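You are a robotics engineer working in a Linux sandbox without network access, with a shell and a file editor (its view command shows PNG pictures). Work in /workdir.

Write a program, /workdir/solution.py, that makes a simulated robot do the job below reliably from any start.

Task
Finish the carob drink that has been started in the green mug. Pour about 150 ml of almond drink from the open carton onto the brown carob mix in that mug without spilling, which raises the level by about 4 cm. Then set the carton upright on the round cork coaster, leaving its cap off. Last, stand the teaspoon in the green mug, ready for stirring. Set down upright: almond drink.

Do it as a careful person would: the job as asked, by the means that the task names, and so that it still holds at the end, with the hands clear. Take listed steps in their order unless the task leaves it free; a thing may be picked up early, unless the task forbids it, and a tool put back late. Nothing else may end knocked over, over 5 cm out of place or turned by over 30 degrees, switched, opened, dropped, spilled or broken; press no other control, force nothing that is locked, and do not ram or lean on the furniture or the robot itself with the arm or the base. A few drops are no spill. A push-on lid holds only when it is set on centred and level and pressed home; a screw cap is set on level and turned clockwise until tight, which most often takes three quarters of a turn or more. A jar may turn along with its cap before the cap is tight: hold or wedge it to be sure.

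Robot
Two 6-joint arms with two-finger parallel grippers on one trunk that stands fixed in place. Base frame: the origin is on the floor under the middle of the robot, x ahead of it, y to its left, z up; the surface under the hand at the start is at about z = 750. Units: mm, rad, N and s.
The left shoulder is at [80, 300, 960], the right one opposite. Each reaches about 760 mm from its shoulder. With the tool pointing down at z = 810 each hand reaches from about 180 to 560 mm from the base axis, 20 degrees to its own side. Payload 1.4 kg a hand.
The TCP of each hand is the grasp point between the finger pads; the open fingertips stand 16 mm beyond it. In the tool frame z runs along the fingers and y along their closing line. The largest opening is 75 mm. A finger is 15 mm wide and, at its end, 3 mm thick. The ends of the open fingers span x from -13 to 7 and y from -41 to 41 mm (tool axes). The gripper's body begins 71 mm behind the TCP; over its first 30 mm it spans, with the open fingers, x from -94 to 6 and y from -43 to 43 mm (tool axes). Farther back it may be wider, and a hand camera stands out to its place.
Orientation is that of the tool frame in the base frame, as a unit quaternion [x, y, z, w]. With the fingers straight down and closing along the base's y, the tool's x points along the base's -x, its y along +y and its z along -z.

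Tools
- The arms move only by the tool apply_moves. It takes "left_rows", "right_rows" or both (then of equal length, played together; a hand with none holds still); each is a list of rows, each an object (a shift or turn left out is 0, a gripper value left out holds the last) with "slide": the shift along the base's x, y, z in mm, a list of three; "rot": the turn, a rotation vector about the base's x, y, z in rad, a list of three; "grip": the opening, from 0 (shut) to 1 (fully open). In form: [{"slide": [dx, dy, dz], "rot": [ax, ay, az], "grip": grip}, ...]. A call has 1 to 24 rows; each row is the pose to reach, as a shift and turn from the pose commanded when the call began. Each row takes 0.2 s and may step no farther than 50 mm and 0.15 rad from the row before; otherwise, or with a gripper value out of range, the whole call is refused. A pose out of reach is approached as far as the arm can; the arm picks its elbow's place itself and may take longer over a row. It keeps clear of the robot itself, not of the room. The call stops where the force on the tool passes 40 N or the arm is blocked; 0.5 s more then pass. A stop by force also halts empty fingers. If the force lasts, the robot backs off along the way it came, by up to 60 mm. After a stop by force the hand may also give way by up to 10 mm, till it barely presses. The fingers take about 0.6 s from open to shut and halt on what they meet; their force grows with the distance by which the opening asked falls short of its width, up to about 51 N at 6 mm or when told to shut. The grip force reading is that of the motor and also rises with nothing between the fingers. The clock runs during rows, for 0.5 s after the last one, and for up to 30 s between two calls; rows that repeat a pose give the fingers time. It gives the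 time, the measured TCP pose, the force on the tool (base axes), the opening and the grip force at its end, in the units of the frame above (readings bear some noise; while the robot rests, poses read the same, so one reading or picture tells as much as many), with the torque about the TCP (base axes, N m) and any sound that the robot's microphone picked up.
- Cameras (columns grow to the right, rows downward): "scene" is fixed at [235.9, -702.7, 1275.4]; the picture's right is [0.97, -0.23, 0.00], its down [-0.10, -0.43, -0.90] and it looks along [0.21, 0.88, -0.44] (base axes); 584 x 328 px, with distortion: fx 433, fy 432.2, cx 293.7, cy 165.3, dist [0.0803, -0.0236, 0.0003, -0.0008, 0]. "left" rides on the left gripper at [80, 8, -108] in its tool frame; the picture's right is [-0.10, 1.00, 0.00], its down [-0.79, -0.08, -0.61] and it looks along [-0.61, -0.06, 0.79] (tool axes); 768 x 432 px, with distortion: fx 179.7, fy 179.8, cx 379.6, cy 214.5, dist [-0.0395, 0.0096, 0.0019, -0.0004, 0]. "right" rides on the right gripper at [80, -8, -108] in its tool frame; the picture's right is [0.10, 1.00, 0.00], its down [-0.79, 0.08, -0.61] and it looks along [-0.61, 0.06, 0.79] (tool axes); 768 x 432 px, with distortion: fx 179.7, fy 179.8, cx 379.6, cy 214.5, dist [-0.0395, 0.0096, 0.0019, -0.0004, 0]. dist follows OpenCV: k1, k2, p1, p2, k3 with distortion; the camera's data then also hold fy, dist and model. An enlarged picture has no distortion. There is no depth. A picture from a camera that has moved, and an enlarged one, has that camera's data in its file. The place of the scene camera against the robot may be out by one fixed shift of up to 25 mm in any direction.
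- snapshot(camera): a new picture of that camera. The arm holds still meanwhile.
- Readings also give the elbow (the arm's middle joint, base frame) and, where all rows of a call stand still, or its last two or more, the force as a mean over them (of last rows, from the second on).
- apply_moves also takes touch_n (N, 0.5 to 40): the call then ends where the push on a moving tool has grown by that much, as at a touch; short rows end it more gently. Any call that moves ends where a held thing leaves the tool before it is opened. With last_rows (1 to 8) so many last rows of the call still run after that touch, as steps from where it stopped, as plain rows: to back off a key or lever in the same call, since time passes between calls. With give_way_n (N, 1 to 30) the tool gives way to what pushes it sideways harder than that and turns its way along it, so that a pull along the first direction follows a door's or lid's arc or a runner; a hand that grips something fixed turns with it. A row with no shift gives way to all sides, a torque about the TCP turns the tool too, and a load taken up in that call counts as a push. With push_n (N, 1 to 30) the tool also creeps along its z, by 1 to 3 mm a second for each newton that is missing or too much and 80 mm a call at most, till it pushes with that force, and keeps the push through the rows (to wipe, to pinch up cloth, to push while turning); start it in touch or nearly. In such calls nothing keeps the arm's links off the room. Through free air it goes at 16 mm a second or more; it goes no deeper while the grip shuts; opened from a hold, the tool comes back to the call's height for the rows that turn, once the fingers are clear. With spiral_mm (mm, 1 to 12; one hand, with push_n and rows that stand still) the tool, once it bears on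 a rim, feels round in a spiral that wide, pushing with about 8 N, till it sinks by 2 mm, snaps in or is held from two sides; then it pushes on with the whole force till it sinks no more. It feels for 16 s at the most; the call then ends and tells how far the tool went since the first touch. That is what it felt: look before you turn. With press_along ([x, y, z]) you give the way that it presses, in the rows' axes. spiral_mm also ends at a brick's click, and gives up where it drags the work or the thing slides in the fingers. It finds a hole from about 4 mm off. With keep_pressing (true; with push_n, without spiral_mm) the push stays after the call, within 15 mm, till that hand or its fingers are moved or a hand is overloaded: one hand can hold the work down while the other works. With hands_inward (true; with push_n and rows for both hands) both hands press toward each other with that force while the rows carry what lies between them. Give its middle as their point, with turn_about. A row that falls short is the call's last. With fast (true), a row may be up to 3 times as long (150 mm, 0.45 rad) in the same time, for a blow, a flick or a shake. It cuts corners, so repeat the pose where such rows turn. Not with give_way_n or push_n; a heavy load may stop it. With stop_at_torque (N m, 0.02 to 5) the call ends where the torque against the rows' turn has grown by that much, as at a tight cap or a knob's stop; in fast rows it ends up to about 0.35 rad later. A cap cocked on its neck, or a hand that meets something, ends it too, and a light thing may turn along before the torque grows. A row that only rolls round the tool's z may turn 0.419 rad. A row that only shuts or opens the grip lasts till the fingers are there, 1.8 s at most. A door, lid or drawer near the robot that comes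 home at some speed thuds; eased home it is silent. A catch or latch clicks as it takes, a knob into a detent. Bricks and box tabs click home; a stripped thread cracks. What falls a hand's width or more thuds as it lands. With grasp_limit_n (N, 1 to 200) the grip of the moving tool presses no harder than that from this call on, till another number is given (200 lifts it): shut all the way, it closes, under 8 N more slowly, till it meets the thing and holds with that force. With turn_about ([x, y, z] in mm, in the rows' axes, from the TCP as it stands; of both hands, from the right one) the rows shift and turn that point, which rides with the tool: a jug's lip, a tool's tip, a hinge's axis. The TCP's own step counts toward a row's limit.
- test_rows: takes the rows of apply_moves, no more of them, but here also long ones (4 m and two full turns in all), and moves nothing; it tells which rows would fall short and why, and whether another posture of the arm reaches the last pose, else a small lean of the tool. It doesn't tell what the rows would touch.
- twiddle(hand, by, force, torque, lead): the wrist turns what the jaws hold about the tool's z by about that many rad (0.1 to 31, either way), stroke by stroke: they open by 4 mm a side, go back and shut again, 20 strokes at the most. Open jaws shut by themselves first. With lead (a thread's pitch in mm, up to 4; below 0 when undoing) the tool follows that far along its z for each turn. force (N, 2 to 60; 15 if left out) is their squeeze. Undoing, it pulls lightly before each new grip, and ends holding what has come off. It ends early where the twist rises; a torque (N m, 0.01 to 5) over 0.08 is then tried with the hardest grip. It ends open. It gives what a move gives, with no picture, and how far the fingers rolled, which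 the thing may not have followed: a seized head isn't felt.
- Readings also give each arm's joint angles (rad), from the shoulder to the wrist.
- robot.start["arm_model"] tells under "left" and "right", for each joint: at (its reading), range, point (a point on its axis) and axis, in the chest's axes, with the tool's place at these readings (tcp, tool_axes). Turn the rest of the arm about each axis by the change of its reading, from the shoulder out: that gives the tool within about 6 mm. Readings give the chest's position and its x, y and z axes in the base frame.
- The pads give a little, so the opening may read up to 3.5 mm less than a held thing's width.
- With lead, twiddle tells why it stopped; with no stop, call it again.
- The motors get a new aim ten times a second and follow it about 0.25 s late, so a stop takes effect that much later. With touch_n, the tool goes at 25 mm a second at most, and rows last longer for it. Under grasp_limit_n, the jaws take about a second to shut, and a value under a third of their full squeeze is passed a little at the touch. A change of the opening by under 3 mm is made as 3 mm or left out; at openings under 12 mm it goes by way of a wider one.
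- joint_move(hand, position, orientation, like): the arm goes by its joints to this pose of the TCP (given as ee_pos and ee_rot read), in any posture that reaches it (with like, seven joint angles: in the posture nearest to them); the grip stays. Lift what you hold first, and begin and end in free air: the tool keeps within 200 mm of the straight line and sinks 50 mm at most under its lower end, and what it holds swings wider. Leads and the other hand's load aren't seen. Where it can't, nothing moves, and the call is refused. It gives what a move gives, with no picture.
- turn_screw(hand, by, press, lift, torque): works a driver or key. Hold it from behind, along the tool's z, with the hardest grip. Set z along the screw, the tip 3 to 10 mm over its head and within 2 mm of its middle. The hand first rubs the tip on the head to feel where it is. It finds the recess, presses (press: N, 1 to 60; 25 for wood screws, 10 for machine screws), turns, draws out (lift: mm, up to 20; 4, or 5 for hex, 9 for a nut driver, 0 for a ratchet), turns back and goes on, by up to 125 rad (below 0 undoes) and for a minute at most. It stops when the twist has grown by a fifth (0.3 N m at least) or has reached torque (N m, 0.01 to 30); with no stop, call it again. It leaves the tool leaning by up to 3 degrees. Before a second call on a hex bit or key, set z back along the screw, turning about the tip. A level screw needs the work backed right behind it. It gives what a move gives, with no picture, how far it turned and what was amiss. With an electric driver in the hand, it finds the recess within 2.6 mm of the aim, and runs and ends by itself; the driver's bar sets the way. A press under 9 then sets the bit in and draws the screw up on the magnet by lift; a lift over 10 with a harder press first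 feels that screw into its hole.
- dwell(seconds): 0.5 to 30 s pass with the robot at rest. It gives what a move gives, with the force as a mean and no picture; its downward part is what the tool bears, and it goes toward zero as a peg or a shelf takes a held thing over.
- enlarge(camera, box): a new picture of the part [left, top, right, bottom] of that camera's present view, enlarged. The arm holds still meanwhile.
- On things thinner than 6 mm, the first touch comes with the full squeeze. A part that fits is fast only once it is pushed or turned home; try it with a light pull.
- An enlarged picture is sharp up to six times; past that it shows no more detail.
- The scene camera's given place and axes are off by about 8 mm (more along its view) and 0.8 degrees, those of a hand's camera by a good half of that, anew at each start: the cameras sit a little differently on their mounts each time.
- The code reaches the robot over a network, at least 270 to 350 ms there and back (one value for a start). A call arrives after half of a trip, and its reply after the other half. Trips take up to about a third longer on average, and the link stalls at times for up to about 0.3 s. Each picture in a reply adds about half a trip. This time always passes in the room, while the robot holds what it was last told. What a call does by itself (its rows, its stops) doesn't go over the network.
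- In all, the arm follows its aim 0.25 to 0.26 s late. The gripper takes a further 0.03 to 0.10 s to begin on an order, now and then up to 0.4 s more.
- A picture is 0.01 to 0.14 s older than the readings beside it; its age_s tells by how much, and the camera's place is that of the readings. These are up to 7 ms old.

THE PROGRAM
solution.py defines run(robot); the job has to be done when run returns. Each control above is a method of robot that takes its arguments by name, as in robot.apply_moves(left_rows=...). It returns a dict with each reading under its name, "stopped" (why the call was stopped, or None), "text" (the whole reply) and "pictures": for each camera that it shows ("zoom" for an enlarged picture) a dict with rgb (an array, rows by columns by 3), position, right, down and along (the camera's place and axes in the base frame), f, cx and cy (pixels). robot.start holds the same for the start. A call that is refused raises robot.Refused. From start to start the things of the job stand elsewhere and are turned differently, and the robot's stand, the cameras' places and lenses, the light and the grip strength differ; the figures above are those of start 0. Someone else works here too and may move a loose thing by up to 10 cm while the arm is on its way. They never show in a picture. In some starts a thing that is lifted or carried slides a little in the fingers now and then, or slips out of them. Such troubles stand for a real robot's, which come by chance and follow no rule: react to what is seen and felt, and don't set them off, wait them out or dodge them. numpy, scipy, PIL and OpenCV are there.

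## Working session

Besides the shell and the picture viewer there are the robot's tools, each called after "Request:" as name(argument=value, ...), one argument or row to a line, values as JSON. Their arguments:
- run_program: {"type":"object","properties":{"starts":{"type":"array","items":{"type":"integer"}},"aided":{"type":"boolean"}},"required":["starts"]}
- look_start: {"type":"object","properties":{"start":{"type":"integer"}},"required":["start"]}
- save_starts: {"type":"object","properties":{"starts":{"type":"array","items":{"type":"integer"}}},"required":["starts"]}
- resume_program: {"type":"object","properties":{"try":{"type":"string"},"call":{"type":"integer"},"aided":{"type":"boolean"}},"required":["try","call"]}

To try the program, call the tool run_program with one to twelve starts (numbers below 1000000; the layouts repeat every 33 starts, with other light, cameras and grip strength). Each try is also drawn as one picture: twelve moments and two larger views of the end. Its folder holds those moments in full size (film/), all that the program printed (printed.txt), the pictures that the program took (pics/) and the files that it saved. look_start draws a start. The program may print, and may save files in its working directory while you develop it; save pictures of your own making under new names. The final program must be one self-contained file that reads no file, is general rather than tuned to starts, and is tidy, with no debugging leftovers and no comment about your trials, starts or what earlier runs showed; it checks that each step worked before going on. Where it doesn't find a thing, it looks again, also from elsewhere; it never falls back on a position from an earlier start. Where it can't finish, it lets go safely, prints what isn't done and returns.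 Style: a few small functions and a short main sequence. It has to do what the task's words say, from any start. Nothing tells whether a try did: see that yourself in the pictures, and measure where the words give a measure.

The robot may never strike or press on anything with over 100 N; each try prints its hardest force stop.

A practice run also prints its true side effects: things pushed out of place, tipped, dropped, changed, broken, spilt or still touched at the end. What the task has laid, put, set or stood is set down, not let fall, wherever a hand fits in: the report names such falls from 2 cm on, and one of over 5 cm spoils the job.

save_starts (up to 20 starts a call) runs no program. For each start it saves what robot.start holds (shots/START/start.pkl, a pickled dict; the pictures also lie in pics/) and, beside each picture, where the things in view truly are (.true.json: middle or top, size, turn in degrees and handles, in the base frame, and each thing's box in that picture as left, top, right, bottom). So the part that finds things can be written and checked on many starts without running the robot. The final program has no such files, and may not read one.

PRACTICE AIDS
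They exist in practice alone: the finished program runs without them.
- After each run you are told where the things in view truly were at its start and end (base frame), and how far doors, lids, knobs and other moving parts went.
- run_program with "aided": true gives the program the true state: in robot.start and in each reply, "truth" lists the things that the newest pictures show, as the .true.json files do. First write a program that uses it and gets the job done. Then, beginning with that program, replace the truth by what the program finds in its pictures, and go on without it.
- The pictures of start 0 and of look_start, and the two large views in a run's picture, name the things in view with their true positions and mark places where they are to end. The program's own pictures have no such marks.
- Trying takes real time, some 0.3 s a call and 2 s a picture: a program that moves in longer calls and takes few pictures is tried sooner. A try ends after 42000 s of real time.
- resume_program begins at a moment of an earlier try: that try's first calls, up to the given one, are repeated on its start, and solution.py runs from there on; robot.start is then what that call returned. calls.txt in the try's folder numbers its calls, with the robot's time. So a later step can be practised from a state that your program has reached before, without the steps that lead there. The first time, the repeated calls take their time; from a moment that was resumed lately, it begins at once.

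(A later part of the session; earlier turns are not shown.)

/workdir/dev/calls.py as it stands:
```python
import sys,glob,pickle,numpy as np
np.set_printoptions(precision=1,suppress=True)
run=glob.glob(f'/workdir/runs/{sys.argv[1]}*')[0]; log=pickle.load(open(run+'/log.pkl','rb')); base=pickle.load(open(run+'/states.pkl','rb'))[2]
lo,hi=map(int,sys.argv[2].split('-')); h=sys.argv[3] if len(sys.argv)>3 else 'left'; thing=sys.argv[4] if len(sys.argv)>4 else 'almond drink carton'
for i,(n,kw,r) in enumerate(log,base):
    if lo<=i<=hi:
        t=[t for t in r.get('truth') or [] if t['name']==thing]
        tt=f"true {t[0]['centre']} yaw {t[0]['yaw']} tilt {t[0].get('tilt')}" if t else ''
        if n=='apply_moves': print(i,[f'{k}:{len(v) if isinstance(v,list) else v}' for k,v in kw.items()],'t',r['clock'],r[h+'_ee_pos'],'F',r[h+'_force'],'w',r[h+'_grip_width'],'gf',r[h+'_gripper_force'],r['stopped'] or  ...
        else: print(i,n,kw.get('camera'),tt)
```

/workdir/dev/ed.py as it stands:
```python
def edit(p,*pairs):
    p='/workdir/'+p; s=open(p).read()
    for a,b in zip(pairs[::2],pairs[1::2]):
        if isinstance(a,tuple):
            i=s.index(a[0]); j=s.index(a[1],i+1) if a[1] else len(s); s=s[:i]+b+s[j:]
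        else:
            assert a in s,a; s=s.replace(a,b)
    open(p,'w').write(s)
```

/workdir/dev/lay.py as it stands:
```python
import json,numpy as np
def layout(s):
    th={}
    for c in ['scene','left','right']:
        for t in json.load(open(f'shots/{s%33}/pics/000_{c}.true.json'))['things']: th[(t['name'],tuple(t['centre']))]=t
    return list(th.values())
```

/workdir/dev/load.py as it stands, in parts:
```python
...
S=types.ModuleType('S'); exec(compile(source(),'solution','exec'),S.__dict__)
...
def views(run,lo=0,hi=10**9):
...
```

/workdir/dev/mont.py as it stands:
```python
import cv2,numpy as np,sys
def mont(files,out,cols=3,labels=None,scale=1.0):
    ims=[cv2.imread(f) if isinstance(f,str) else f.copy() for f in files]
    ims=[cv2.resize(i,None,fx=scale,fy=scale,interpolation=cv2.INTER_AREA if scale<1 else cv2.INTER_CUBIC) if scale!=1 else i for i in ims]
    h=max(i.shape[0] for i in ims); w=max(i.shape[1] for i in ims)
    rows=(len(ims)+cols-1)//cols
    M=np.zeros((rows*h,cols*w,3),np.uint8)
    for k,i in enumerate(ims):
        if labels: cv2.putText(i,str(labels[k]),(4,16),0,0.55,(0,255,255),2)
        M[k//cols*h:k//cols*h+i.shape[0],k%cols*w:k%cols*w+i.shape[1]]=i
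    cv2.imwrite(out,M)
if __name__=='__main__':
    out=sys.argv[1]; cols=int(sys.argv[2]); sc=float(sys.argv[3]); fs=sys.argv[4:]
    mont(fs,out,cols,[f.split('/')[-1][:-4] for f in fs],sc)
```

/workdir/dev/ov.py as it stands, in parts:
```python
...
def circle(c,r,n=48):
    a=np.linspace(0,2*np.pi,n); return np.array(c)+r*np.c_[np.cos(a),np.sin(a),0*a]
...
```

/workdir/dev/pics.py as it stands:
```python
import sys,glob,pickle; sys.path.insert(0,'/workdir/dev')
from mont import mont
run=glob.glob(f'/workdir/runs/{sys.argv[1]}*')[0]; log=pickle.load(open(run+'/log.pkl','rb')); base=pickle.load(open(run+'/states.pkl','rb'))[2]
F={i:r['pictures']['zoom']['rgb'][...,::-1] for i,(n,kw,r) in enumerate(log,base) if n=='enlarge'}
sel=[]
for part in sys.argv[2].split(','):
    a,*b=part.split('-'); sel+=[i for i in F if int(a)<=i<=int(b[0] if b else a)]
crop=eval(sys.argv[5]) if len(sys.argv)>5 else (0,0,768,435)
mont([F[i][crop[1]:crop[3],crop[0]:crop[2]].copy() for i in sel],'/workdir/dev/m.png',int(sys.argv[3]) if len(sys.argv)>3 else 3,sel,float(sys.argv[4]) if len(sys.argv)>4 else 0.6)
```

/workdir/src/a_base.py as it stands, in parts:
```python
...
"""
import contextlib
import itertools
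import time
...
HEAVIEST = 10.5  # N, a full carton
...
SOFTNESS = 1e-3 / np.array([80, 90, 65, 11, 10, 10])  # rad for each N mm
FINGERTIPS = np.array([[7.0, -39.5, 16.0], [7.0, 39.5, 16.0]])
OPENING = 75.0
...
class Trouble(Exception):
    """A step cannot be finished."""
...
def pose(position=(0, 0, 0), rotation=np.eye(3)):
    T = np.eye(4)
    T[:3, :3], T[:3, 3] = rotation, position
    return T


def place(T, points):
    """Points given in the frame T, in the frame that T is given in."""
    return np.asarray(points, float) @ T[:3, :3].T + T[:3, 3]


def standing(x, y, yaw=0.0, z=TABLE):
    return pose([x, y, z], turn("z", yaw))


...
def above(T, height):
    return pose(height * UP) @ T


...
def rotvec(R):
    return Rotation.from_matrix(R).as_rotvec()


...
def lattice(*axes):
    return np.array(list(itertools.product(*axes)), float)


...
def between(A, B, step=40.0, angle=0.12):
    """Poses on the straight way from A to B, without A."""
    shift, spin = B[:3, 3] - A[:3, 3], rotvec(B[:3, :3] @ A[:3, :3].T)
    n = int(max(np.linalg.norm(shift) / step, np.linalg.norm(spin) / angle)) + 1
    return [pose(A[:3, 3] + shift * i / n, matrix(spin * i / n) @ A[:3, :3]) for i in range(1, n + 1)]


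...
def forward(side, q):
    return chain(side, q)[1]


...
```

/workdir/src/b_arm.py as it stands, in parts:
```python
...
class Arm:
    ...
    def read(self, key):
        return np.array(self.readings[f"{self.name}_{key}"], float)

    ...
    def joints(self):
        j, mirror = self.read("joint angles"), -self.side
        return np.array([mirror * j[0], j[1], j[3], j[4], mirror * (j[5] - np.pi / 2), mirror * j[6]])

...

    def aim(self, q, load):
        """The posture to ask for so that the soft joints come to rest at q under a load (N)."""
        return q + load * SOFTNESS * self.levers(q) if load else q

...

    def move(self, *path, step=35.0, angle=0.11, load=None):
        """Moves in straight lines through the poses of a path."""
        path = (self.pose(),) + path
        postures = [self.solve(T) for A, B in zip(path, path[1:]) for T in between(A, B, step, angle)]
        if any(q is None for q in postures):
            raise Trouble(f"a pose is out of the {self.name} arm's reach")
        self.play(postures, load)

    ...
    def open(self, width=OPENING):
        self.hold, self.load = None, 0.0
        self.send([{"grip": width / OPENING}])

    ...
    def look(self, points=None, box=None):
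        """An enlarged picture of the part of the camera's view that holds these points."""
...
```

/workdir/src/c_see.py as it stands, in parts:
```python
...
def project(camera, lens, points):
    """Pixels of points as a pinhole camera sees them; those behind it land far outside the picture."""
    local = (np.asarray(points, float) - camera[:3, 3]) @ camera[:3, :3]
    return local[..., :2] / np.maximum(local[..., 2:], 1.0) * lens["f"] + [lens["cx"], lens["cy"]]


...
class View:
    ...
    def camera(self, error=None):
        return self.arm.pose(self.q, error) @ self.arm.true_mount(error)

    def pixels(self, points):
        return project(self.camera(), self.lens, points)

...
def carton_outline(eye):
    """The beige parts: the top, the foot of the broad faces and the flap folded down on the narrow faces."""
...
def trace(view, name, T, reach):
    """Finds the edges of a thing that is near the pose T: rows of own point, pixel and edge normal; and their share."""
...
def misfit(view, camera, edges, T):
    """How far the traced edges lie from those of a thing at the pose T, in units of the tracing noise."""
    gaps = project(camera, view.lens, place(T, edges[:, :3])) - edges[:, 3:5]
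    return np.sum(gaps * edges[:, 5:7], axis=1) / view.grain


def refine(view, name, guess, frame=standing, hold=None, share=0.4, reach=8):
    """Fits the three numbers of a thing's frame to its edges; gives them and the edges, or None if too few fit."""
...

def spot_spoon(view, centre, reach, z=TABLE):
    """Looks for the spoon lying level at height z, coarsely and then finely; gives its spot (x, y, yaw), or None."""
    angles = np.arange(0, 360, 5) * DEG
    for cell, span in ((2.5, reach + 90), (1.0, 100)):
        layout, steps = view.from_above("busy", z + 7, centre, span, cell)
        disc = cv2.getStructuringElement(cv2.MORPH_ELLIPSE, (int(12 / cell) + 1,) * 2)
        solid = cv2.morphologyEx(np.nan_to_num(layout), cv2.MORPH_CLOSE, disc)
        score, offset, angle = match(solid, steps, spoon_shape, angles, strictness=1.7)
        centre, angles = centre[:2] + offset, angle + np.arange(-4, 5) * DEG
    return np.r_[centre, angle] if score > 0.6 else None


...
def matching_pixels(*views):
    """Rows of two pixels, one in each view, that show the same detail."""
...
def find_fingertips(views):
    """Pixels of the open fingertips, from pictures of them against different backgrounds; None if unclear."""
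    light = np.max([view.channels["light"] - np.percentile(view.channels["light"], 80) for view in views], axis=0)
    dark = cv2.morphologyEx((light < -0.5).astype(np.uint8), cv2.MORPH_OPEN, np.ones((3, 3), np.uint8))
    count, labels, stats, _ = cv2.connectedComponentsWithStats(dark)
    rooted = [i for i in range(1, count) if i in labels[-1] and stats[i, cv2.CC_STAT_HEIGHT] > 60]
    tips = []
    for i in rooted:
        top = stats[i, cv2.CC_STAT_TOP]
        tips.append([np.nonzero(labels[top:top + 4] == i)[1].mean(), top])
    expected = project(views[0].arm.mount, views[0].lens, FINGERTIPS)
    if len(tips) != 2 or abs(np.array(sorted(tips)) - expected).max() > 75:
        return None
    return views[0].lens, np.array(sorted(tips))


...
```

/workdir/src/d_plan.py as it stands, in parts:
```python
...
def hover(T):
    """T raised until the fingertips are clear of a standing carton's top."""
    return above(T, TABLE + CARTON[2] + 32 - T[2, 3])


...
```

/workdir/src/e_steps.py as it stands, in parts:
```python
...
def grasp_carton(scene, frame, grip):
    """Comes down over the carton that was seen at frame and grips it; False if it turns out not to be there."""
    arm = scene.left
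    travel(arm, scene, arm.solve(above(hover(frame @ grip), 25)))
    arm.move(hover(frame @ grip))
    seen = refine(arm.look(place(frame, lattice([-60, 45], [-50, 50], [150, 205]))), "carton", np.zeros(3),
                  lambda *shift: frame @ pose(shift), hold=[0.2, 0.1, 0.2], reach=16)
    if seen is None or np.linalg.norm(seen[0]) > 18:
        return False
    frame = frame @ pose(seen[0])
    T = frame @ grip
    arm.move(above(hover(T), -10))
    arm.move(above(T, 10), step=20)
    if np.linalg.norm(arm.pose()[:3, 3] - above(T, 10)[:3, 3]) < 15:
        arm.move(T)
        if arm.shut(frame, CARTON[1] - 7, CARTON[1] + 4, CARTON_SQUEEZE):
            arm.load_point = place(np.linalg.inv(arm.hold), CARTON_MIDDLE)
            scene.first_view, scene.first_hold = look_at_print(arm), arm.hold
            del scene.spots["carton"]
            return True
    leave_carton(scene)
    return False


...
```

```bash
cd /workdir; cat > dev/e1.py <<'E'
from ed import edit
edit('src/a_base.py','import contextlib\n','',
'FINGERTIPS =','FRICTION = np.array([0, 0.36, 0.36, 0.16, 0.16, 0.16])  # share of a load that a joint\'s friction bears or adds\nFINGERTIPS =')
edit('src/b_arm.py',
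('    def aim(self, q, load):','    def move(self'),'''    def aim(self, q, load, motion=0.0):
        """The posture to ask for so that the soft joints hold q under a load (N), or lift the load to it by a motion."""
        if not load:
            return q
        levers = self.levers(q)
        lifting = np.clip(motion * np.sign(levers) / 0.002, 0, 1)
        return q + load * SOFTNESS * levers * (1 + FRICTION * (2 * lifting - 1))

    def send(self, rows, **options):
        reply = self.robot.apply_moves(**{f"{self.name}_rows": rows}, **options)
        self.readings.update(reply)
        stopped = reply["stopped"] or ""
        if "now the measured one" in stopped:
            self.load = 0.0
        if self.hold is not None and ("left the tool" in stopped or self.read("grip_width") < self.held_width / 2):
            self.hold, self.load = None, 0.0
            raise Trouble(f"the {self.name} hand lost what it held")
        if stopped:
            raise Trouble(f"the {self.name} arm was stopped: {stopped}")

    def play(self, postures, load=None):
        """Runs through joint postures, a row for each, going over to a new load.

        Under a load each call ends by easing off onto the joints' friction, which keeps the tool nearest to its command.
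        """
        way = [self.joints(), *postures]
        loads = np.linspace(self.load, self.load if load is None else load, len(way))
        for first in range(0, len(postures), 18):
            last = min(first + 18, len(postures))
            aims = [self.aim(way[i], loads[i], (way[i] - way[i - 1]) * (i > first)) for i in range(first, last + 1)]
            aims = [forward(self.side, q) for q in aims + [self.aim(way[last], loads[last])] * bool(loads[last])]
            self.load = loads[last]
            try:
                self.send([{"slide": (T - aims[0])[:3, 3].tolist(), "rot": rotvec(T[:3, :3] @ aims[0][:3, :3].T).tolist()}
                           for A, B in zip(aims, aims[1:]) for T in between(A, B, 49, 0.148)])
            except Trouble:
                self.weigh(way[last], loads[last])
                raise
        self.weigh(way[-1], loads[-1])

    def weigh(self, q, expected):
        """Corrects an expected load by how far the arm has come to rest below the posture q."""
        if expected and self.hold is not None:
            levers = self.levers(q)
            extra = levers @ (q - self.joints()) / (levers @ (self.aim(q, 1.0) - q))
            self.load = np.clip(self.load + extra, 0.1, 1.3 * HEAVIEST)

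''')
E
cd dev; python3 e1.py; cd ..; cut -c1-200 runs/016_start62/trace.txt | head -70
```

```text
[0] > survey t=0.0
[25] survey [('coaster', 'err [-0.  3.]'), ('mug', 'err [-3.  2.]'), ('carton', 'err [3. 3.] -1deg'), False, True]
[25] > pour_drink t=50.2
[25] > take_carton t=50.2
[28] sight left carton [350. 132.] err [4. 2.] -1deg
[36] grasp_carton True pitch 60 hold-grip [ 1.  0. -1.] w 58.5
[41] sight left carton [353. 135.] err [3. 2.] -0deg
[44] grasp_carton False pitch 18 
[46] sight left carton [354. 135.] err [4. 2.] -0deg
[49] grasp_carton False pitch 18 
[51] sight left carton [353. 135.] err [3. 2.] -0deg
[54] grasp_carton False pitch 18 
[56] sight left carton [354. 136.] err [4. 3.] 0deg
[59] grasp_carton False pitch 18 
[61] sight left carton [354. 136.] err [4. 3.] -0deg
[64] grasp_carton False pitch 18 
[66] sight left carton [354. 136.] err [4. 3.] 0deg
[69] grasp_carton False pitch 18 
[71] sight left carton [353. 136.] err [3. 3.] -0deg
[74] grasp_carton False pitch 18 
[74] take_carton raised the carton could not be gripped
[74] pour_drink raised the carton could not be gripped
[74] > let_go t=
[78] > pour_drink t=147.7
[78] > take_carton t=147.7
[81] sight left carton [354. 135.] err [4. 2.] -0deg
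[84] grasp_carton False pitch 18 
[86] sight left carton [354. 136.] err [4. 3.] -0deg
[89] grasp_carton False pitch 18 
[91] sight left carton [354. 136.] err [4. 3.] 0deg
[94] grasp_carton False pitch 18 
[96] sight left carton [353. 136.] err [3. 3.] 0deg
[99] grasp_carton False pitch 18 
[101] sight left carton [354. 136.] err [4. 3.] 0deg
[104] grasp_carton False pitch 18 
[106] sight left carton [353. 136.] err [3. 3.] -0deg
[109] grasp_carton False pitch 18 
[111] sight left carton [353. 136.] err [3. 3.] -0deg
[114] grasp_carton False pitch 18 
[116] sight left carton [354. 136.] err [4. 3.] 0deg
[119] grasp_carton False pitch 18 
[119] take_carton raised the carton could not be gripped
[119] pour_drink raised the carton could not be gripped
[119] > let_go t=
[123] > pour_drink t=220.4
[123] > take_carton t=220.4
[126] sight left carton [353. 135.] err [3. 2.] -0deg
[129] grasp_carton False pitch 18 
[131] sight left carton [354. 136.] err [4. 3.] -0deg
[134] grasp_carton False pitch 18 
[136] sight left carton [353. 136.] err [3. 3.] 0deg
[139] grasp_carton False pitch 18 
[141] sight left carton [354. 135.] err [4. 2.] 0deg
[144] grasp_carton False pitch 18 
[146] sight left carton [355. 136.] err [5. 3.] 0deg
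[149] grasp_carton False pitch 18 
[151] sight left carton [353. 136.] err [3. 3.] -0deg
[154] grasp_carton False pitch 18 
[156] sight left carton [353. 136.] err [3. 3.] 0deg
[159] grasp_carton False pitch 18 
[161] sight left carton [354. 136.] err [4. 3.] -0deg
[164] grasp_carton False pitch 18 
[164] take_carton raised the carton could not be gripped
[164] pour_drink raised the carton could not be gripped
[164] > let_go t=
[168] > pour_drink t=292.9
[168] > take_carton t=292.9
[171] sight left carton [353. 135.] err [3. 2.] -0deg
[174] grasp_carton False pitch 18 
[176] sight left carton [353. 136.] err [3. 3.] -0deg
```

```bash
cd /workdir; cat > dev/t.py <<'E'
import sys,cv2; sys.path.insert(0,'/workdir/dev')
from load import *
from mont import mont
np.set_printoptions(precision=2,suppress=True,linewidth=200)
ims=[];names=[]
for run,c in (('016_start62',44),('016_start62',49),('016_start62',219),('016_start57',44)):
    V,P=views(run,c-1,c); v=V[c]; sp=v.p.spots['carton']
    for flip in (0,np.pi):
        frame=S.standing(sp[0],sp[1],sp[2]+flip)
        if frame[:3,0]@v.camera()[:3,2]>0: break
    print(run,c,sp,v.p.true['carton'],'eye',S.place(np.linalg.inv(frame),v.camera()[:3,3]))
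    im=v.lens['rgb'][...,::-1].copy()
    for e in S.carton_outline(S.place(np.linalg.inv(frame),v.camera()[:3,3])):
        for p in v.pixels(S.place(frame,e[0])): cv2.circle(im,tuple(int(x) for x in p),2,(0,0,255),-1)
    E,f=S.trace(v,'carton',frame,16); print('found',f)
    for p in E[:,3:5]: cv2.circle(im,tuple(int(x) for x in p),2,(0,255,0),-1)
    r=S.refine(v,"carton",np.zeros(3),lambda *s: frame@S.pose(s),hold=[0.2,0.1,0.2],reach=16,share=0.05); print(r and r[0])
    ims.append(im); names.append(c)
mont(ims,'/workdir/dev/m.png',2,names,0.9)
E
python3 dev/t.py; grep -n "True pitch" runs/016_start62/trace.txt
```

```text
016_start62 44 [353.23 135.49   0.26] [350.   133.     0.26] eye [-135.78    4.77  187.2 ]
found 0.25
[ 0.1  -2.09  0.52]
016_start62 49 [353.65 135.48   0.26] [350.   133.     0.26] eye [-136.42    4.66  187.55]
found 0.25
[ 0.06 -1.18  0.29]
016_start62 219 [353.51 134.77   0.26] [350.   133.     0.26] eye [-136.62    5.38  188.11]
found 0.42857142857142855
[1.05 3.69 4.68]
016_start57 44 [449.49 142.49   0.26] [449.   140.     0.26] eye [-147.65    9.42  176.75]
found 1.0
[-0.05  0.61  0.55]
6:[36] grasp_carton True pitch 60 hold-grip [ 1.  0. -1.] w 58.5
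90:[224] grasp_carton True pitch 18 hold-grip [ 0.  0. -0.] w 58.2
```

View /workdir/dev/m.png

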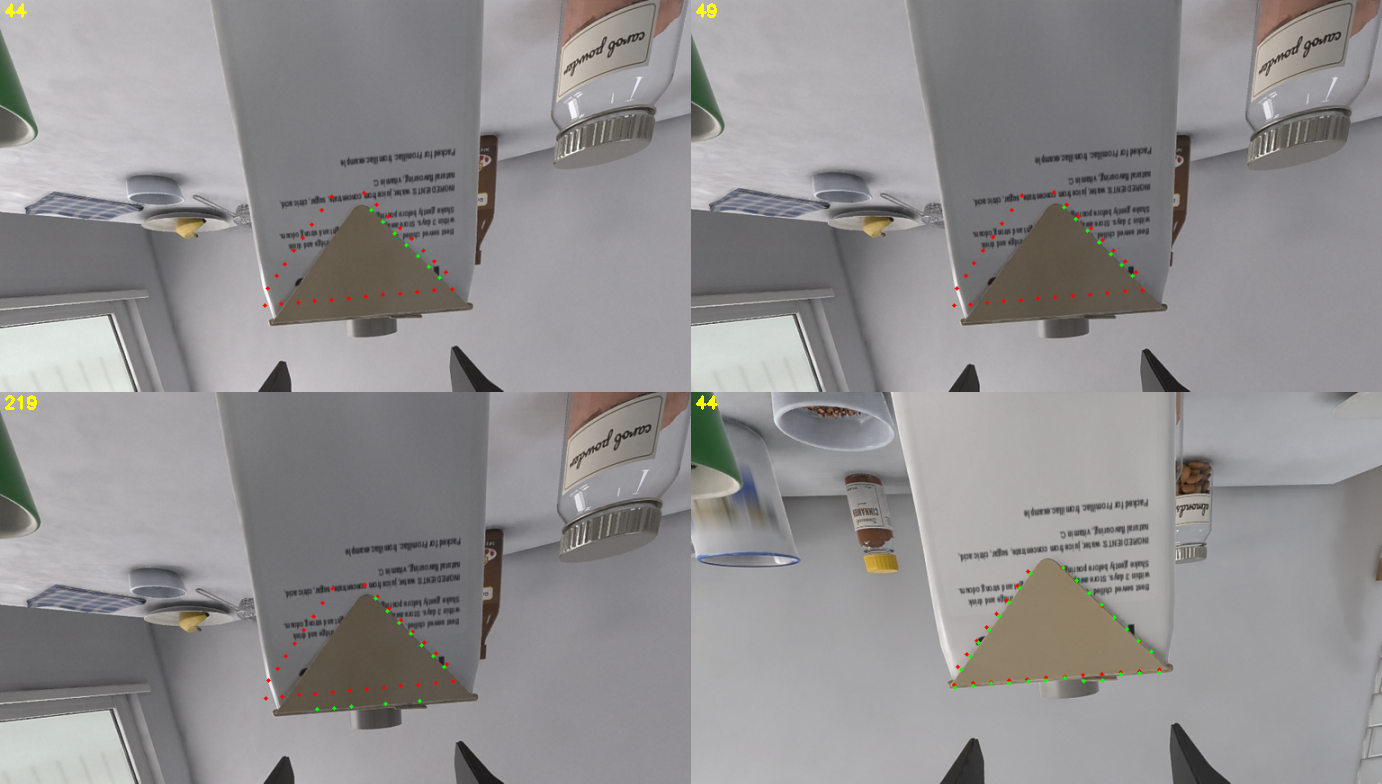

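```bash
cd /workdir; grep -h survey runs/016_*/trace.txt | grep -v '>' | cut -c1-150; python3 dev/calls.py 016_start62 1-25 | grep enlarge | cut -c1-20 | tr '\n' ' '; python3 dev/pics.py 016_start62 "5,12,17,24" 2 0.8
```

```text
[25] survey [('coaster', 'err [-0.  2.]'), ('mug', 'err [1. 3.]'), ('carton', 'err [2. 2.] 0deg'), True, True]
[25] survey [('coaster', 'err [-3.  1.]'), ('mug', 'err [-2.  2.]'), ('carton', 'err [3. 1.] -0deg'), True, True]
[25] survey [('coaster', 'err [3. 2.]'), ('mug', 'err [-1. -1.]'), ('carton', 'err [3. 0.] -1deg'), True, True]
[25] survey [('coaster', 'err [ 4. -3.]'), ('mug', 'err [ 3. -0.]'), ('carton', 'err [ 6. -0.] -1deg'), True, True]
[25] survey [('coaster', 'err [-4.  2.]'), ('mug', 'err [-2.  1.]'), ('carton', 'err [0. 2.] 0deg'), True, True]
[25] survey [('mug', 'err [-1.  1.]'), ('coaster', 'err [-0.  2.]'), ('carton', 'err [3. 2.] -0deg'), True, True]
[25] survey [('coaster', 'err [-0.  3.]'), ('mug', 'err [-3.  2.]'), ('carton', 'err [3. 3.] -1deg'), False, True]
[25] survey [('coaster', 'err [-7. -1.]'), ('mug', 'err [-4. -0.]'), ('carton', 'err [2. 1.] -0deg'), True, True]
5 enlarge right true 6 enlarge right true 8 enlarge right true 10 enlarge right tru 12 enlarge right tru 13 enlarge right tru 16 enlarge left true 17 enlarge left true 19 enlarge left true 21 enlarge left true 23 enlarge left true 24 enlarge left true 
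```

```bash
cd /workdir; cat > dev/t.py <<'E'
import sys,cv2; sys.path.insert(0,'/workdir/dev')
from load import *
from mont import mont
V,P=views('016_start62',15,24); vs=[V[17],V[24]]
light = np.max([view.channels["light"] - np.percentile(view.channels["light"], 80) for view in vs], axis=0)
dark = cv2.morphologyEx((light < -0.5).astype(np.uint8), cv2.MORPH_OPEN, np.ones((3, 3), np.uint8))
print(S.project(vs[0].arm.mount, vs[0].lens, S.FINGERTIPS))
mont([v.lens['rgb'][...,::-1].copy() for v in vs]+[cv2.cvtColor(dark*255,cv2.COLOR_GRAY2BGR)],'/workdir/dev/m.png',3,[17,24,0],0.6)
E
python3 dev/t.py
```

```text
[[171.1230783  160.98976443]
 [586.10574922 125.35956547]]
```

View /workdir/dev/m.png

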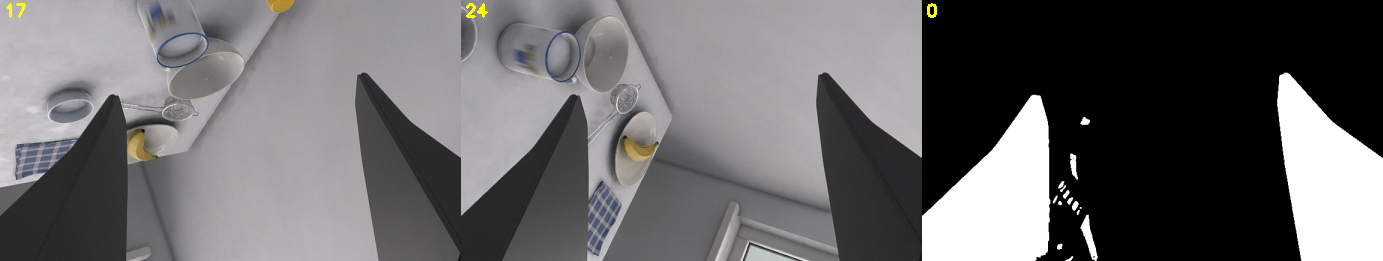

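```bash
cd /workdir; cat > dev/e1.py <<'E'
from ed import edit
edit('src/c_see.py',
'''    rooted = [i for i in range(1, count) if i in labels[-1] and stats[i, cv2.CC_STAT_HEIGHT] > 60]
    tips = []
    for i in rooted:
''','''    rooted = [i for i in range(1, count) if i in labels[-1]]
    tips = []
    for i in sorted(rooted, key=lambda i: stats[i, cv2.CC_STAT_AREA])[-2:]:
''')
edit('src/e_steps.py',
('    seen = refine(arm.look(place(frame','    frame = frame @ pose(seen'),'''    view = arm.look(place(frame, lattice([-60, 45], [-50, 50], [150, 205])))
    fits = [refine(view, "carton", guess, lambda *shift: frame @ pose(shift), hold=[0.2, 0.1, 0.2], reach=16)
            for guess in lattice([0], [0, -6, 6, -12, 12], [0, -6, 6])]
    seen = max(filter(None, fits), key=lambda fit: len(fit[1]), default=None)
    if seen is None or np.linalg.norm(seen[0]) > 18:
        return False
''')
E
cd dev; python3 e1.py; cd ..; cat > dev/t.py <<'E'
import sys,cv2,time; sys.path.insert(0,'/workdir/dev')
from load import *
from mont import mont
import re
np.set_printoptions(precision=1,suppress=True,linewidth=200)
for run in sorted(glob.glob('runs/016_*')):
    run=run[5:]; tr=open(f'runs/{run}/trace.txt').read()
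    V,P=views(run)
    for c,ok,pitch in re.findall(r'\[(\d+)\] grasp_carton (\w+) pitch (\d+)',tr)[:5]:
        c=int(c); c=c-5 if ok=='True' else c
        if c not in V: print('skip',c); continue
        v=V[c]; sp=v.p.spots['carton']
        for flip in (0,np.pi):
            frame=S.standing(sp[0],sp[1],sp[2]+flip)
            if S.place(np.linalg.inv(frame),v.camera()[:3,3])[0]<0: break
        t0=time.time()
        fits=[S.refine(v,"carton",g,lambda *s: frame@S.pose(s),hold=[0.2,0.1,0.2],reach=16) for g in S.lattice([0],[0,-6,6,-12,12],[0,-6,6])]
        b=max(filter(None,fits),key=lambda f:len(f[1]),default=None)
        print(run,c,ok,pitch,'first',fits[0] and (fits[0][0],len(fits[0][1])),'best',b and (b[0],len(b[1])),sum(f is not None for f in fits),round(time.time()-t0,2))
E
python3 dev/t.py
```

```text
016_start11 31 False 40 first (array([ 29.7, -15.8,  -3.8]), 36) best (array([ 29.7, -15.8,  -3.8]), 36) 6 0.24
016_start11 36 True 40 first (array([-7.1,  4.1,  6.4]), 45) best (array([-7.1,  4.1,  6.4]), 45) 8 0.29
016_start11 49 True 18 first (array([-3. ,  0.1,  2.3]), 28) best (array([-3. ,  0.1,  2.3]), 28) 6 0.17
016_start46 31 True 26 first (array([0.8, 3. , 2.3]), 16) best (array([17. ,  4.5, -5.3]), 25) 7 0.23
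016_start50 31 True 22 first (array([0.6, 1.1, 1.7]), 16) best (array([0.6, 1.1, 1.7]), 16) 4 0.21
skip 53
016_start50 58 True 18 first (array([-0.3,  1.8,  2.3]), 28) best (array([-0.3,  1.8,  2.3]), 28) 5 0.16
016_start53 31 True 26 first (array([0.1, 0.8, 0.2]), 7) best (array([-0.5, -3.9,  5. ]), 27) 6 0.18
016_start57 31 True 70 first (array([0.2, 2. , 2.5]), 52) best (array([0.2, 2. , 2.5]), 52) 12 0.35
016_start57 44 True 18 first (array([-0. ,  0.6,  0.5]), 28) best (array([-0. ,  0.6,  0.5]), 28) 5 0.14
016_start57 74 True 18 first (array([-0.5,  0.6,  1.4]), 28) best (array([-0.5,  0.6,  1.4]), 28) 6 0.18
016_start57 97 True 18 first (array([-0.7,  0.7,  1.3]), 28) best (array([-0.7,  0.7,  1.3]), 28) 6 0.17
016_start57 156 False 18 first None best (array([-3.9, -0.9,  7.8]), 28) 3 0.11
016_start59 31 True 50 first (array([-0.3, -2.5,  3.9]), 24) best (array([-0.3, -2.5,  3.9]), 24) 4 0.1
016_start59 44 True 18 first (array([-1.6, -1.3,  1.5]), 27) best (array([-1.6, -1.3,  1.5]), 27) 4 0.08
016_start62 31 True 60 first (array([3.4, 5.3, 3.9]), 52) best (array([3.4, 5.3, 3.9]), 52) 10 0.15
016_start62 44 False 18 first None best (array([0.4, 2.7, 5.4]), 27) 2 0.05
016_start62 49 False 18 first None best (array([0. , 3.7, 5.3]), 27) 2 0.04
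016_start62 54 False 18 first None best (array([0.2, 3.4, 5.2]), 26) 2 0.04
016_start62 59 False 18 first None best (array([0.2, 3.2, 6.7]), 27) 2 0.04
016_start67 31 True 30 first (array([ 1.5,  2.6, -1. ]), 35) best (array([-11. ,  -4.2,  11.8]), 36) 9 0.17
016_start67 60 True 18 first (array([-0.7,  1.8, -2.3]), 16) best (array([-0.7,  1.8, -2.3]), 16) 4 0.09
016_start67 79 True 18 first (array([-0.7,  0.5, -2.6]), 16) best (array([-0.7,  0.5, -2.6]), 16) 5 0.09
```

```bash
cd /workdir; cat > dev/t.py <<'E'
import sys,cv2,time; sys.path.insert(0,'/workdir/dev')
from load import *
from mont import mont
np.set_printoptions(precision=1,suppress=True,linewidth=200)
ims=[];names=[]
for run,c in (('016_start46',31),('016_start53',31),('016_start67',31),('016_start11',36),('016_start59',31),('016_start50',31)):
    V,P=views(run,c-1,c+6); c=min(V); v=V[c]; sp=v.p.spots['carton']
    for flip in (0,np.pi):
        frame=S.standing(sp[0],sp[1],sp[2]+flip)
        if S.place(np.linalg.inv(frame),v.camera()[:3,3])[0]<0: break
    fits=[S.refine(v,"carton",g,lambda *s: frame@S.pose(s),hold=[0.2,0.1,0.2],reach=16) for g in S.lattice([0],[0,-6,6,-12,12],[0,-6,6])]
    print(run,c,'eye',S.place(np.linalg.inv(frame),v.camera()[:3,3]))
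    for f in fits:
        if f: m=abs(S.misfit(v,v.camera(),f[1],frame@S.pose(f[0]))); print('    ',f[0],len(f[1]),round(S.trace(v,'carton',frame@S.pose(f[0]),4)[1],2),(m<1).sum(),np.median(m).round(2))
    b=max(filter(None,fits),key=lambda f:len(f[1]),default=None)
    im=v.lens['rgb'][...,::-1].copy()
    for f,col in ((fits[0],(0,0,255)),(b,(0,255,0))):
        F=frame@S.pose(f[0])
        for e in S.carton_outline(S.place(np.linalg.inv(F),v.camera()[:3,3])):
            for p in v.pixels(S.place(F,e[0])): cv2.circle(im,tuple(int(x) for x in p),2,col,-1)
    ims.append(im); names.append(run[-2:])
mont(ims,'/workdir/dev/m.png',2,names,0.9)
E
python3 dev/t.py | uniq | cut -c1-80 | awk '!s[$0]++' | head -70
```

```text
016_start46 31 eye [-142.6    6.5  198.7]
     [0.8 3.  2.3] 16 1.0 13 0.47
     [-0.9  3.1  2.8] 16 1.0 13 0.49
     [ 0.4 -1.7  7. ] 7 0.44 7 0.57
     [0.7 3.  2.3] 16 1.0 13 0.46
     [-1.   3.1  2.9] 16 1.0 13 0.5
     [-12.4  10.8  -0.3] 24 0.35 13 0.86
     [17.   4.5 -5.3] 25 0.46 16 0.61
016_start53 31 eye [-148.9   12.9  194.5]
     [0.1 0.8 0.2] 7 0.44 7 0.17
     [-0.5 -3.9  5. ] 27 0.96 23 0.46
     [-0.4 -3.9  5. ] 27 0.96 23 0.46
     [-0.1 -9.5 -0.6] 7 0.44 7 0.16
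     [-0.4 -3.9  5. ] 27 0.96 23 0.47
016_start67 31 eye [-152.7    7.1  211.2]
     [ 1.5  2.6 -1. ] 35 0.67 28 0.36
     [-5.9 -6.2 11.2] 32 0.63 17 0.95
     [-11.   -4.2  11.8] 36 0.69 13 1.39
     [-18.8   6.1  11.4] 28 0.56 20 0.44
     [-23.7  -7.3  11.7] 25 0.48 17 0.51
     [-8.7  9.8 10.9] 29 0.56 22 0.49
016_start11 36 eye [-159.9   57.5  221.4]
     [-7.1  4.1  6.4] 45 0.87 42 0.35
     [ 35.2 -17.  -14.4] 31 0.47 22 0.49
     [-7.1  4.1  6.5] 45 0.87 42 0.34
     [-7.1  4.1  6.5] 45 0.87 42 0.33
     [-7.1  4.1  6.4] 45 0.87 42 0.36
     [-4.4  4.   6.4] 34 0.81 33 0.32
016_start59 31 eye [-143.6    9.6  261. ]
     [-0.3 -2.5  3.9] 24 0.46 19 0.3
     [-0.3 -2.5  4. ] 24 0.46 19 0.29
     [-0.2 -2.5  3.9] 24 0.46 19 0.31
016_start50 31 eye [-139.1    4.7  197.1]
     [0.6 1.1 1.7] 16 1.0 15 0.36
     [-1.1  1.1  2.2] 16 1.0 16 0.38
     [-0.3 -1.9 -1. ] 8 0.5 6 0.38
     [-0.2  3.6 -0.6] 8 0.5 8 0.35
```

View /workdir/dev/m.png

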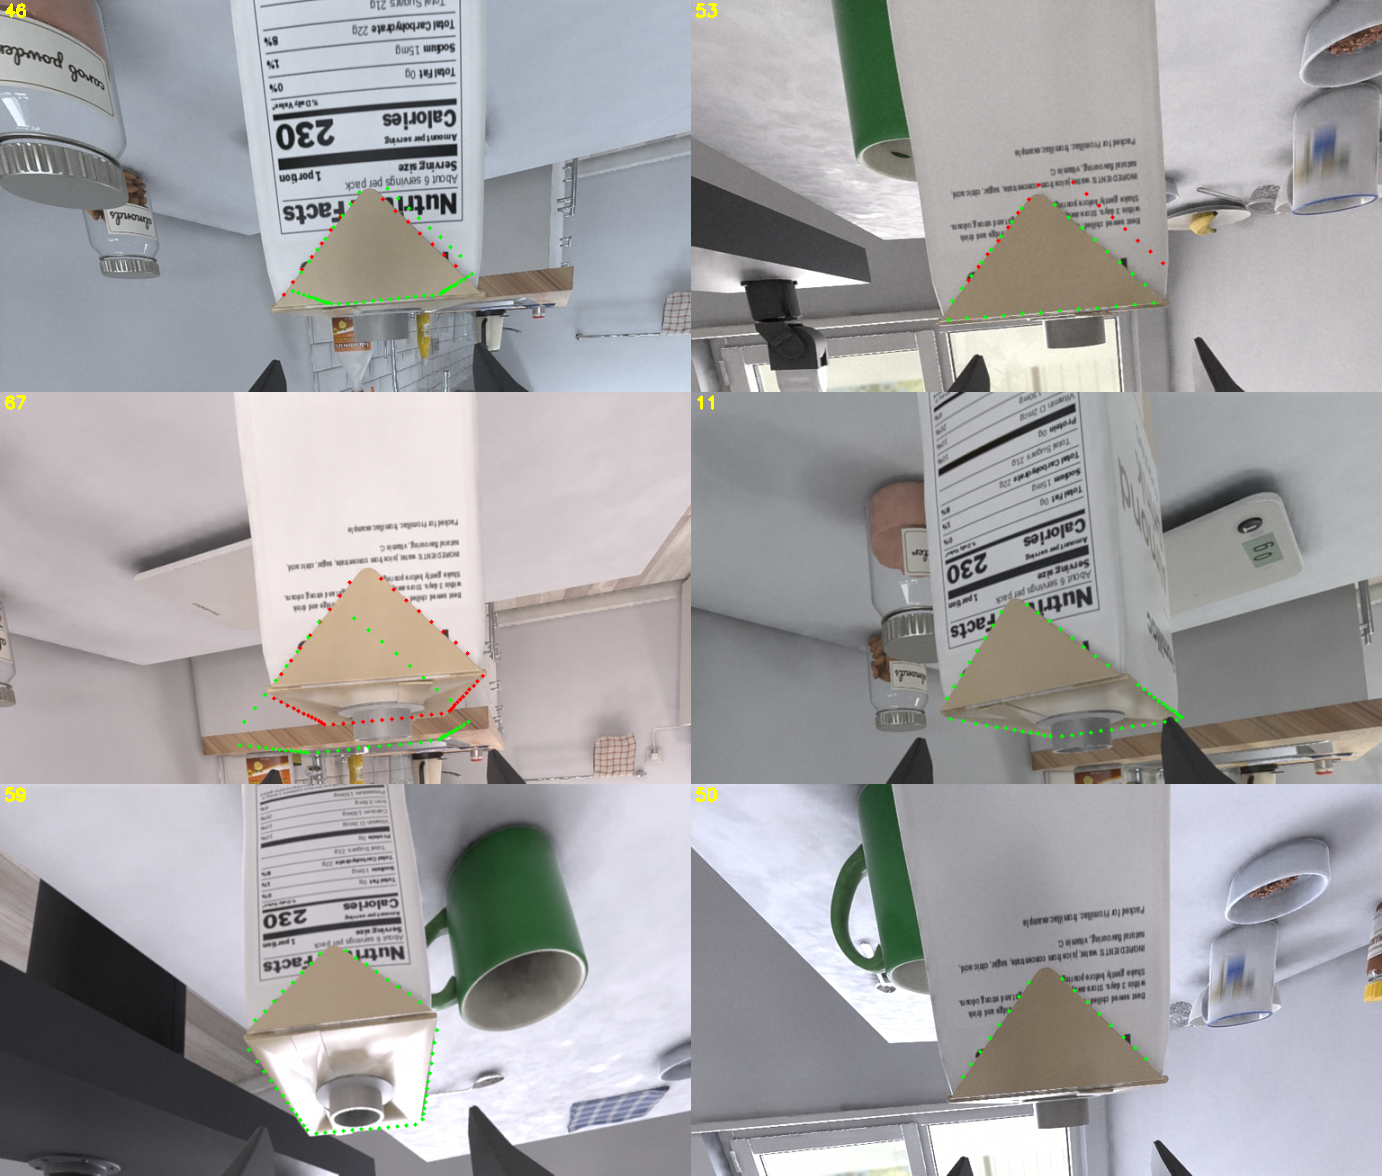

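```bash
cd /workdir; cat > dev/e1.py <<'E'
from ed import edit
edit('src/e_steps.py',
('    view = arm.look(place(frame, lattice([-60, 45]','    T = frame @ grip\n    arm.move(above(hover(T), -10))'),'''    frame = carton_nearby(arm.look(place(frame, lattice([-60, 45], [-50, 50], [150, 205]))), frame)
    if frame is None:
        return False
''')
edit('src/c_see.py',
'def spot_spoon(','''def carton_nearby(view, frame):
    """The carton's frame as seen from close by; None if it does not stand about where the given frame has it."""
    def quality(T):
        edges, found = trace(view, "carton", T, 4)
        return found * np.mean(1 / (1 + misfit(view, view.camera(), edges, T) ** 2))

    fits = [refine(view, "carton", guess, lambda *shift: frame @ pose(shift), [0.2, 0.1, 0.2], share=0.28, reach=16)
            for guess in lattice([0], [0, -5, 5, -10, 10], [0, -5, 5])]
    found = max((frame @ pose(fit[0]) for fit in fits if fit and len(fit[1]) >= 12), key=quality, default=None)
    return found if found is not None and np.linalg.norm(found - frame) < 18 else None


def spot_spoon(''')
E
cd dev; python3 e1.py; cd ..; cat > dev/t.py <<'E'
import sys,cv2,time; sys.path.insert(0,'/workdir/dev')
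from load import *
import re
np.set_printoptions(precision=1,suppress=True,linewidth=200)
for run in sorted(glob.glob('runs/016_*')):
    run=run[5:]; tr=open(f'runs/{run}/trace.txt').read()
    V,P=views(run); o=[]
    for c,ok,pitch in re.findall(r'\[(\d+)\] grasp_carton (\w+) pitch (\d+)',tr)[:5]:
        c=int(c); c=c-5 if ok=='True' else c
        if c not in V: continue
        v=V[c]; sp=v.p.spots['carton']
        for flip in (0,np.pi):
            frame=S.standing(sp[0],sp[1],sp[2]+flip)
            if S.place(np.linalg.inv(frame),v.camera()[:3,3])[0]<0: break
        res=[]
        for off in ([0,0,0],[0,8,0],[0,-8,0],[0,25,0],[0,-25,0],[25,0,0],[-25,0,0]):
            F=S.carton_nearby(v,frame@S.pose(off)); res.append(None if F is None else np.round((np.linalg.inv(frame)@F)[:3,3]).astype(int).tolist())
        print(run[-2:],c,pitch,*res)
E
python3 dev/t.py
```

```text
11 31 40 [3, -1, 6] [10, -5, 3] [10, -5, 3] None None [31, -16, -4] None
11 36 40 [-7, 4, 6] [-7, 4, 6] [-7, 4, 6] None None None None
11 49 18 [-3, 0, 2] [-3, 0, 2] [-3, 0, 2] None None None [-25, 1, 6]
46 31 26 [1, 3, 2] [1, 3, 2] [1, 3, 2] None None [25, 2, -6] [-18, -8, -3]
50 31 22 [-1, 1, 2] [-1, 1, 2] [-1, 1, 2] None None [24, 0, -6] None
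50 58 18 [0, 2, 2] [0, 2, 2] [-1, 2, 3] None None [25, 0, -5] [-25, 11, 1]
53 31 26 [0, -4, 5] [0, -4, 5] [0, -4, 5] None None [24, -8, -2] [-25, 7, 5]
57 31 70 [0, 2, 3] [0, 2, 3] [0, 2, 3] None None [11, 2, 3] [-25, 2, 3]
57 44 18 [0, 1, 1] [0, 1, 1] [0, 1, 1] None None None [-24, 9, -3]
57 74 18 [0, 1, 1] [0, 1, 1] [0, 1, 1] None None None [-24, 9, -2]
57 97 18 [-1, 1, 1] [-1, 1, 1] [-1, 1, 1] None None None [-25, -4, -2]
57 156 18 [-4, -1, 8] [-4, -1, 8] [-4, -1, 8] None None [25, -4, 6] None
59 31 50 [0, -2, 4] [0, -2, 4] [0, -2, 4] None None [21, -12, -10] None
59 44 18 [-2, -1, 1] [-2, -1, 1] [-2, -1, 1] None None [25, -4, -6] [-24, 1, 8]
62 31 60 [3, 5, 4] [3, 5, 4] [3, 5, 4] None None None None
62 44 18 [0, 3, 5] [0, 3, 5] [0, 3, 5] None None None [-17, 9, 3]
62 49 18 [0, 4, 5] [0, 4, 5] [0, 4, 5] None None None [-26, -4, 3]
62 54 18 [0, 3, 5] [0, 3, 5] [0, 3, 5] None None None [-17, 9, 3]
62 59 18 [0, 3, 7] [0, 3, 7] [0, 3, 7] None None None [-25, -5, 4]
67 31 30 [2, 3, -1] [2, 3, -1] [2, 3, -1] None [-2, -34, 10] None None
67 60 18 [1, 2, -3] [1, 2, -3] [1, 2, -3] None None [25, 10, -1] [-25, 3, 6]
67 79 18 [1, 0, -3] [1, 0, -3] [1, 0, -3] None None [25, -10, -1] [-25, 2, 5]
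```

```bash
cd /workdir; head -12 runs/016_start11/trace.txt | cut -c1-120; cat > dev/t.py <<'E'
import sys,cv2,time; sys.path.insert(0,'/workdir/dev')
from load import *
from mont import mont
np.set_printoptions(precision=1,suppress=True,linewidth=200)
ims=[];names=[]
for run,c in (('016_start11',31),('016_start57',156)):
    V,P=views(run,c-1,c+6); c=min(V); v=V[c]; sp=v.p.spots['carton']
    for flip in (0,np.pi):
        frame=S.standing(sp[0],sp[1],sp[2]+flip)
        if S.place(np.linalg.inv(frame),v.camera()[:3,3])[0]<0: break
    print(sp,v.p.true['carton'],v.p.truth['almond drink carton'])
    im=v.lens['rgb'][...,::-1].copy()
    for F,col in ((frame,(0,0,255)),(S.carton_nearby(v,frame),(0,255,0))):
        for e in S.carton_outline(S.place(np.linalg.inv(F),v.camera()[:3,3])):
            for p in v.pixels(S.place(F,e[0])): cv2.circle(im,tuple(int(x) for x in p),2,col,-1)
    ims.append(im); names.append(run[-2:])
mont(ims,'/workdir/dev/m.png',2,names,0.9)
E
python3 dev/t.py
```

```text
[0] > survey t=0.0
[25] survey [('coaster', 'err [-0.  2.]'), ('mug', 'err [1. 3.]'), ('carton', 'err [2. 2.] 0deg'), True, True]
[25] > pour_drink t=50.6
[25] > take_carton t=50.6
[28] sight left carton [559. 242.] err [1. 1.] -0deg
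[31] grasp_carton False pitch 40 
[32] !! left hand out of reach, approached as far as the arm can row 14 (row 14: joint 4 at its end (1 is at the shoulde
[33] sight left carton [562. 247.] err [4. 6.] -0deg
[41] grasp_carton True pitch 40 hold-grip [ 2. -0.  4.] w 63.8
[46] sight left carton [575. 260.] err [4. 3.] 0deg
[54] grasp_carton True pitch 18 hold-grip [-0. -0. -0.] w 58.6
[58] matching_pixels 573
[559.3 241.7   1.4] [558.  241.   -1.7] {'name': 'almond drink carton', 'centre': [558.0, 241.0, 851.0], 'size': [90.0, 61.0, 203.0], 'yaw': -98.0, 'tilt': 0, 'foot_top_z': [750.0, 953.0]}
[565.   82.    2.7] [560.   80.   -0.4] {'name': 'almond drink carton', 'centre': [560.0, 80.0, 857.0], 'size': [90.0, 61.0, 203.0], 'yaw': -23.0, 'tilt': 0, 'foot_top_z': [756.0, 959.0]}
```

View /workdir/dev/m.png

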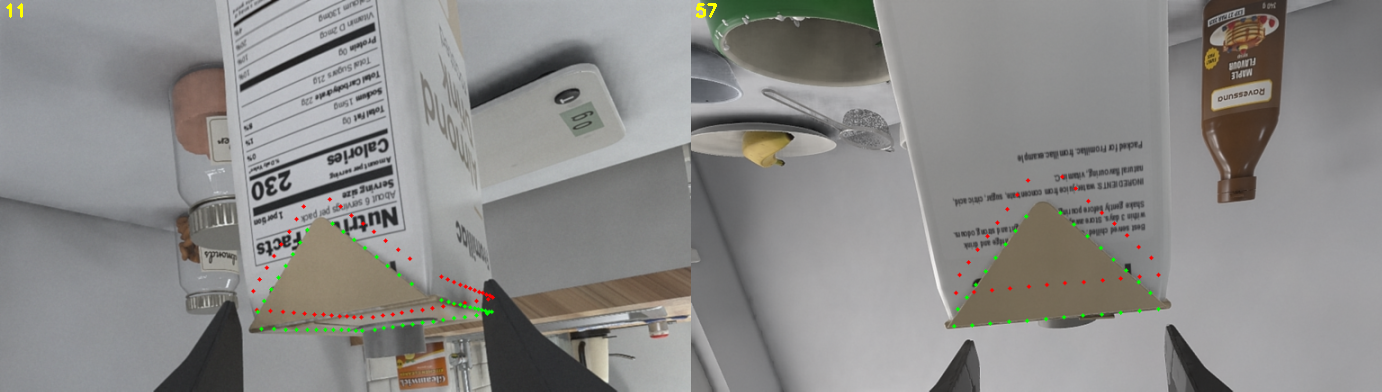

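```bash
cd /workdir; grep -h "slid_hold" runs/016_start{57,62,67,50,53}/trace.txt | tr '\n' ';' | cut -c1-1500; cat > dev/t.py <<'E'
import sys,cv2,time; sys.path.insert(0,'/workdir/dev')
from load import *
from mont import mont
ims=[];names=[]
for run,a,b in (('016_start57',79,83),('016_start57',49,56),('016_start46',36,44)):
    V,P=views(run,a-1,b+2); va=V[a]; b=min(k for k in V if k>=b-4 and k>a and V[k].arm.name=='left'); vb=V[b]
    px=S.matching_pixels(va,vb)
    A,B=(v.lens['rgb'][...,::-1].copy() for v in (va,vb))
    for p in px: cv2.circle(A,(int(p[0]),int(p[1])),2,(0,0,255),-1); cv2.line(B,(int(p[0]),int(p[1])),(int(p[2]),int(p[3])),(0,200,0),1)
    ims+=[A,B]; names+=[a,b]
mont(ims,'/workdir/dev/m.png',2,names,0.9)
E
python3 dev/t.py
```

```text
[53] slid_hold [-14.   0.   4.] -5.5deg;[56] slid_hold [-14.   0.   4.] -5.4deg;[83] slid_hold [-25.   0.   6.] -10.1deg;[106] slid_hold [-6.  0.  2.] -2.6deg;[109] slid_hold [-8.  0.  3.] -3.3deg;[112] slid_hold [-8.  0.  3.] -3.3deg;[142] slid_hold [-9.  0.  3.] -3.8deg;[172] slid_hold [-20.   0.   6.] -8.0deg;[177] slid_hold [-31.   0.   7.] -11.8deg;[181] slid_hold [-33.   0.   7.] -12.6deg;[185] slid_hold [-30.   0.   7.] -11.2deg;[228] slid_hold [ 1.  0. -0.] 0.2deg;[231] slid_hold [-4.  0.  2.] -3.0deg;[234] slid_hold [ 3.  0. -1.] 1.5deg;[258] slid_hold [ 6.  0. -2.] 3.0deg;[261] slid_hold [ 6.  0. -3.] 3.1deg;[264] slid_hold [ 6.  0. -2.] 2.9deg;[290] slid_hold [ 3.  0. -1.] 1.3deg;[292] slid_hold [ 5.  0. -2.] 2.8deg;[40] slid_hold [ 8.  0. -4.] 2.2deg;[44] slid_hold [ 18.   0. -11.] 4.4deg;[88] slid_hold [ 4.  0. -0.] 5.9deg;[91] slid_hold [-8.  0.  4.] -1.6deg;[94] slid_hold False;[40] slid_hold [ 2.  0. -1.] 1.5deg;[67] slid_hold [-2.  0.  1.] -1.9deg;[70] slid_hold [-1.  0.  0.] -1.1deg;[73] slid_hold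 [-22.   0.   5.] -14.0deg;[40] slid_hold [-0.  0.  0.] -0.3deg;[43] slid_hold [0. 0. 0.] -0.0deg;[46] slid_hold [ 3.  0. -1.] 0.8deg;[80] slid_hold [ 3.  0. -1.] 1.0deg;[82] slid_hold [ 3.  0. -1.] 0.9deg;
```

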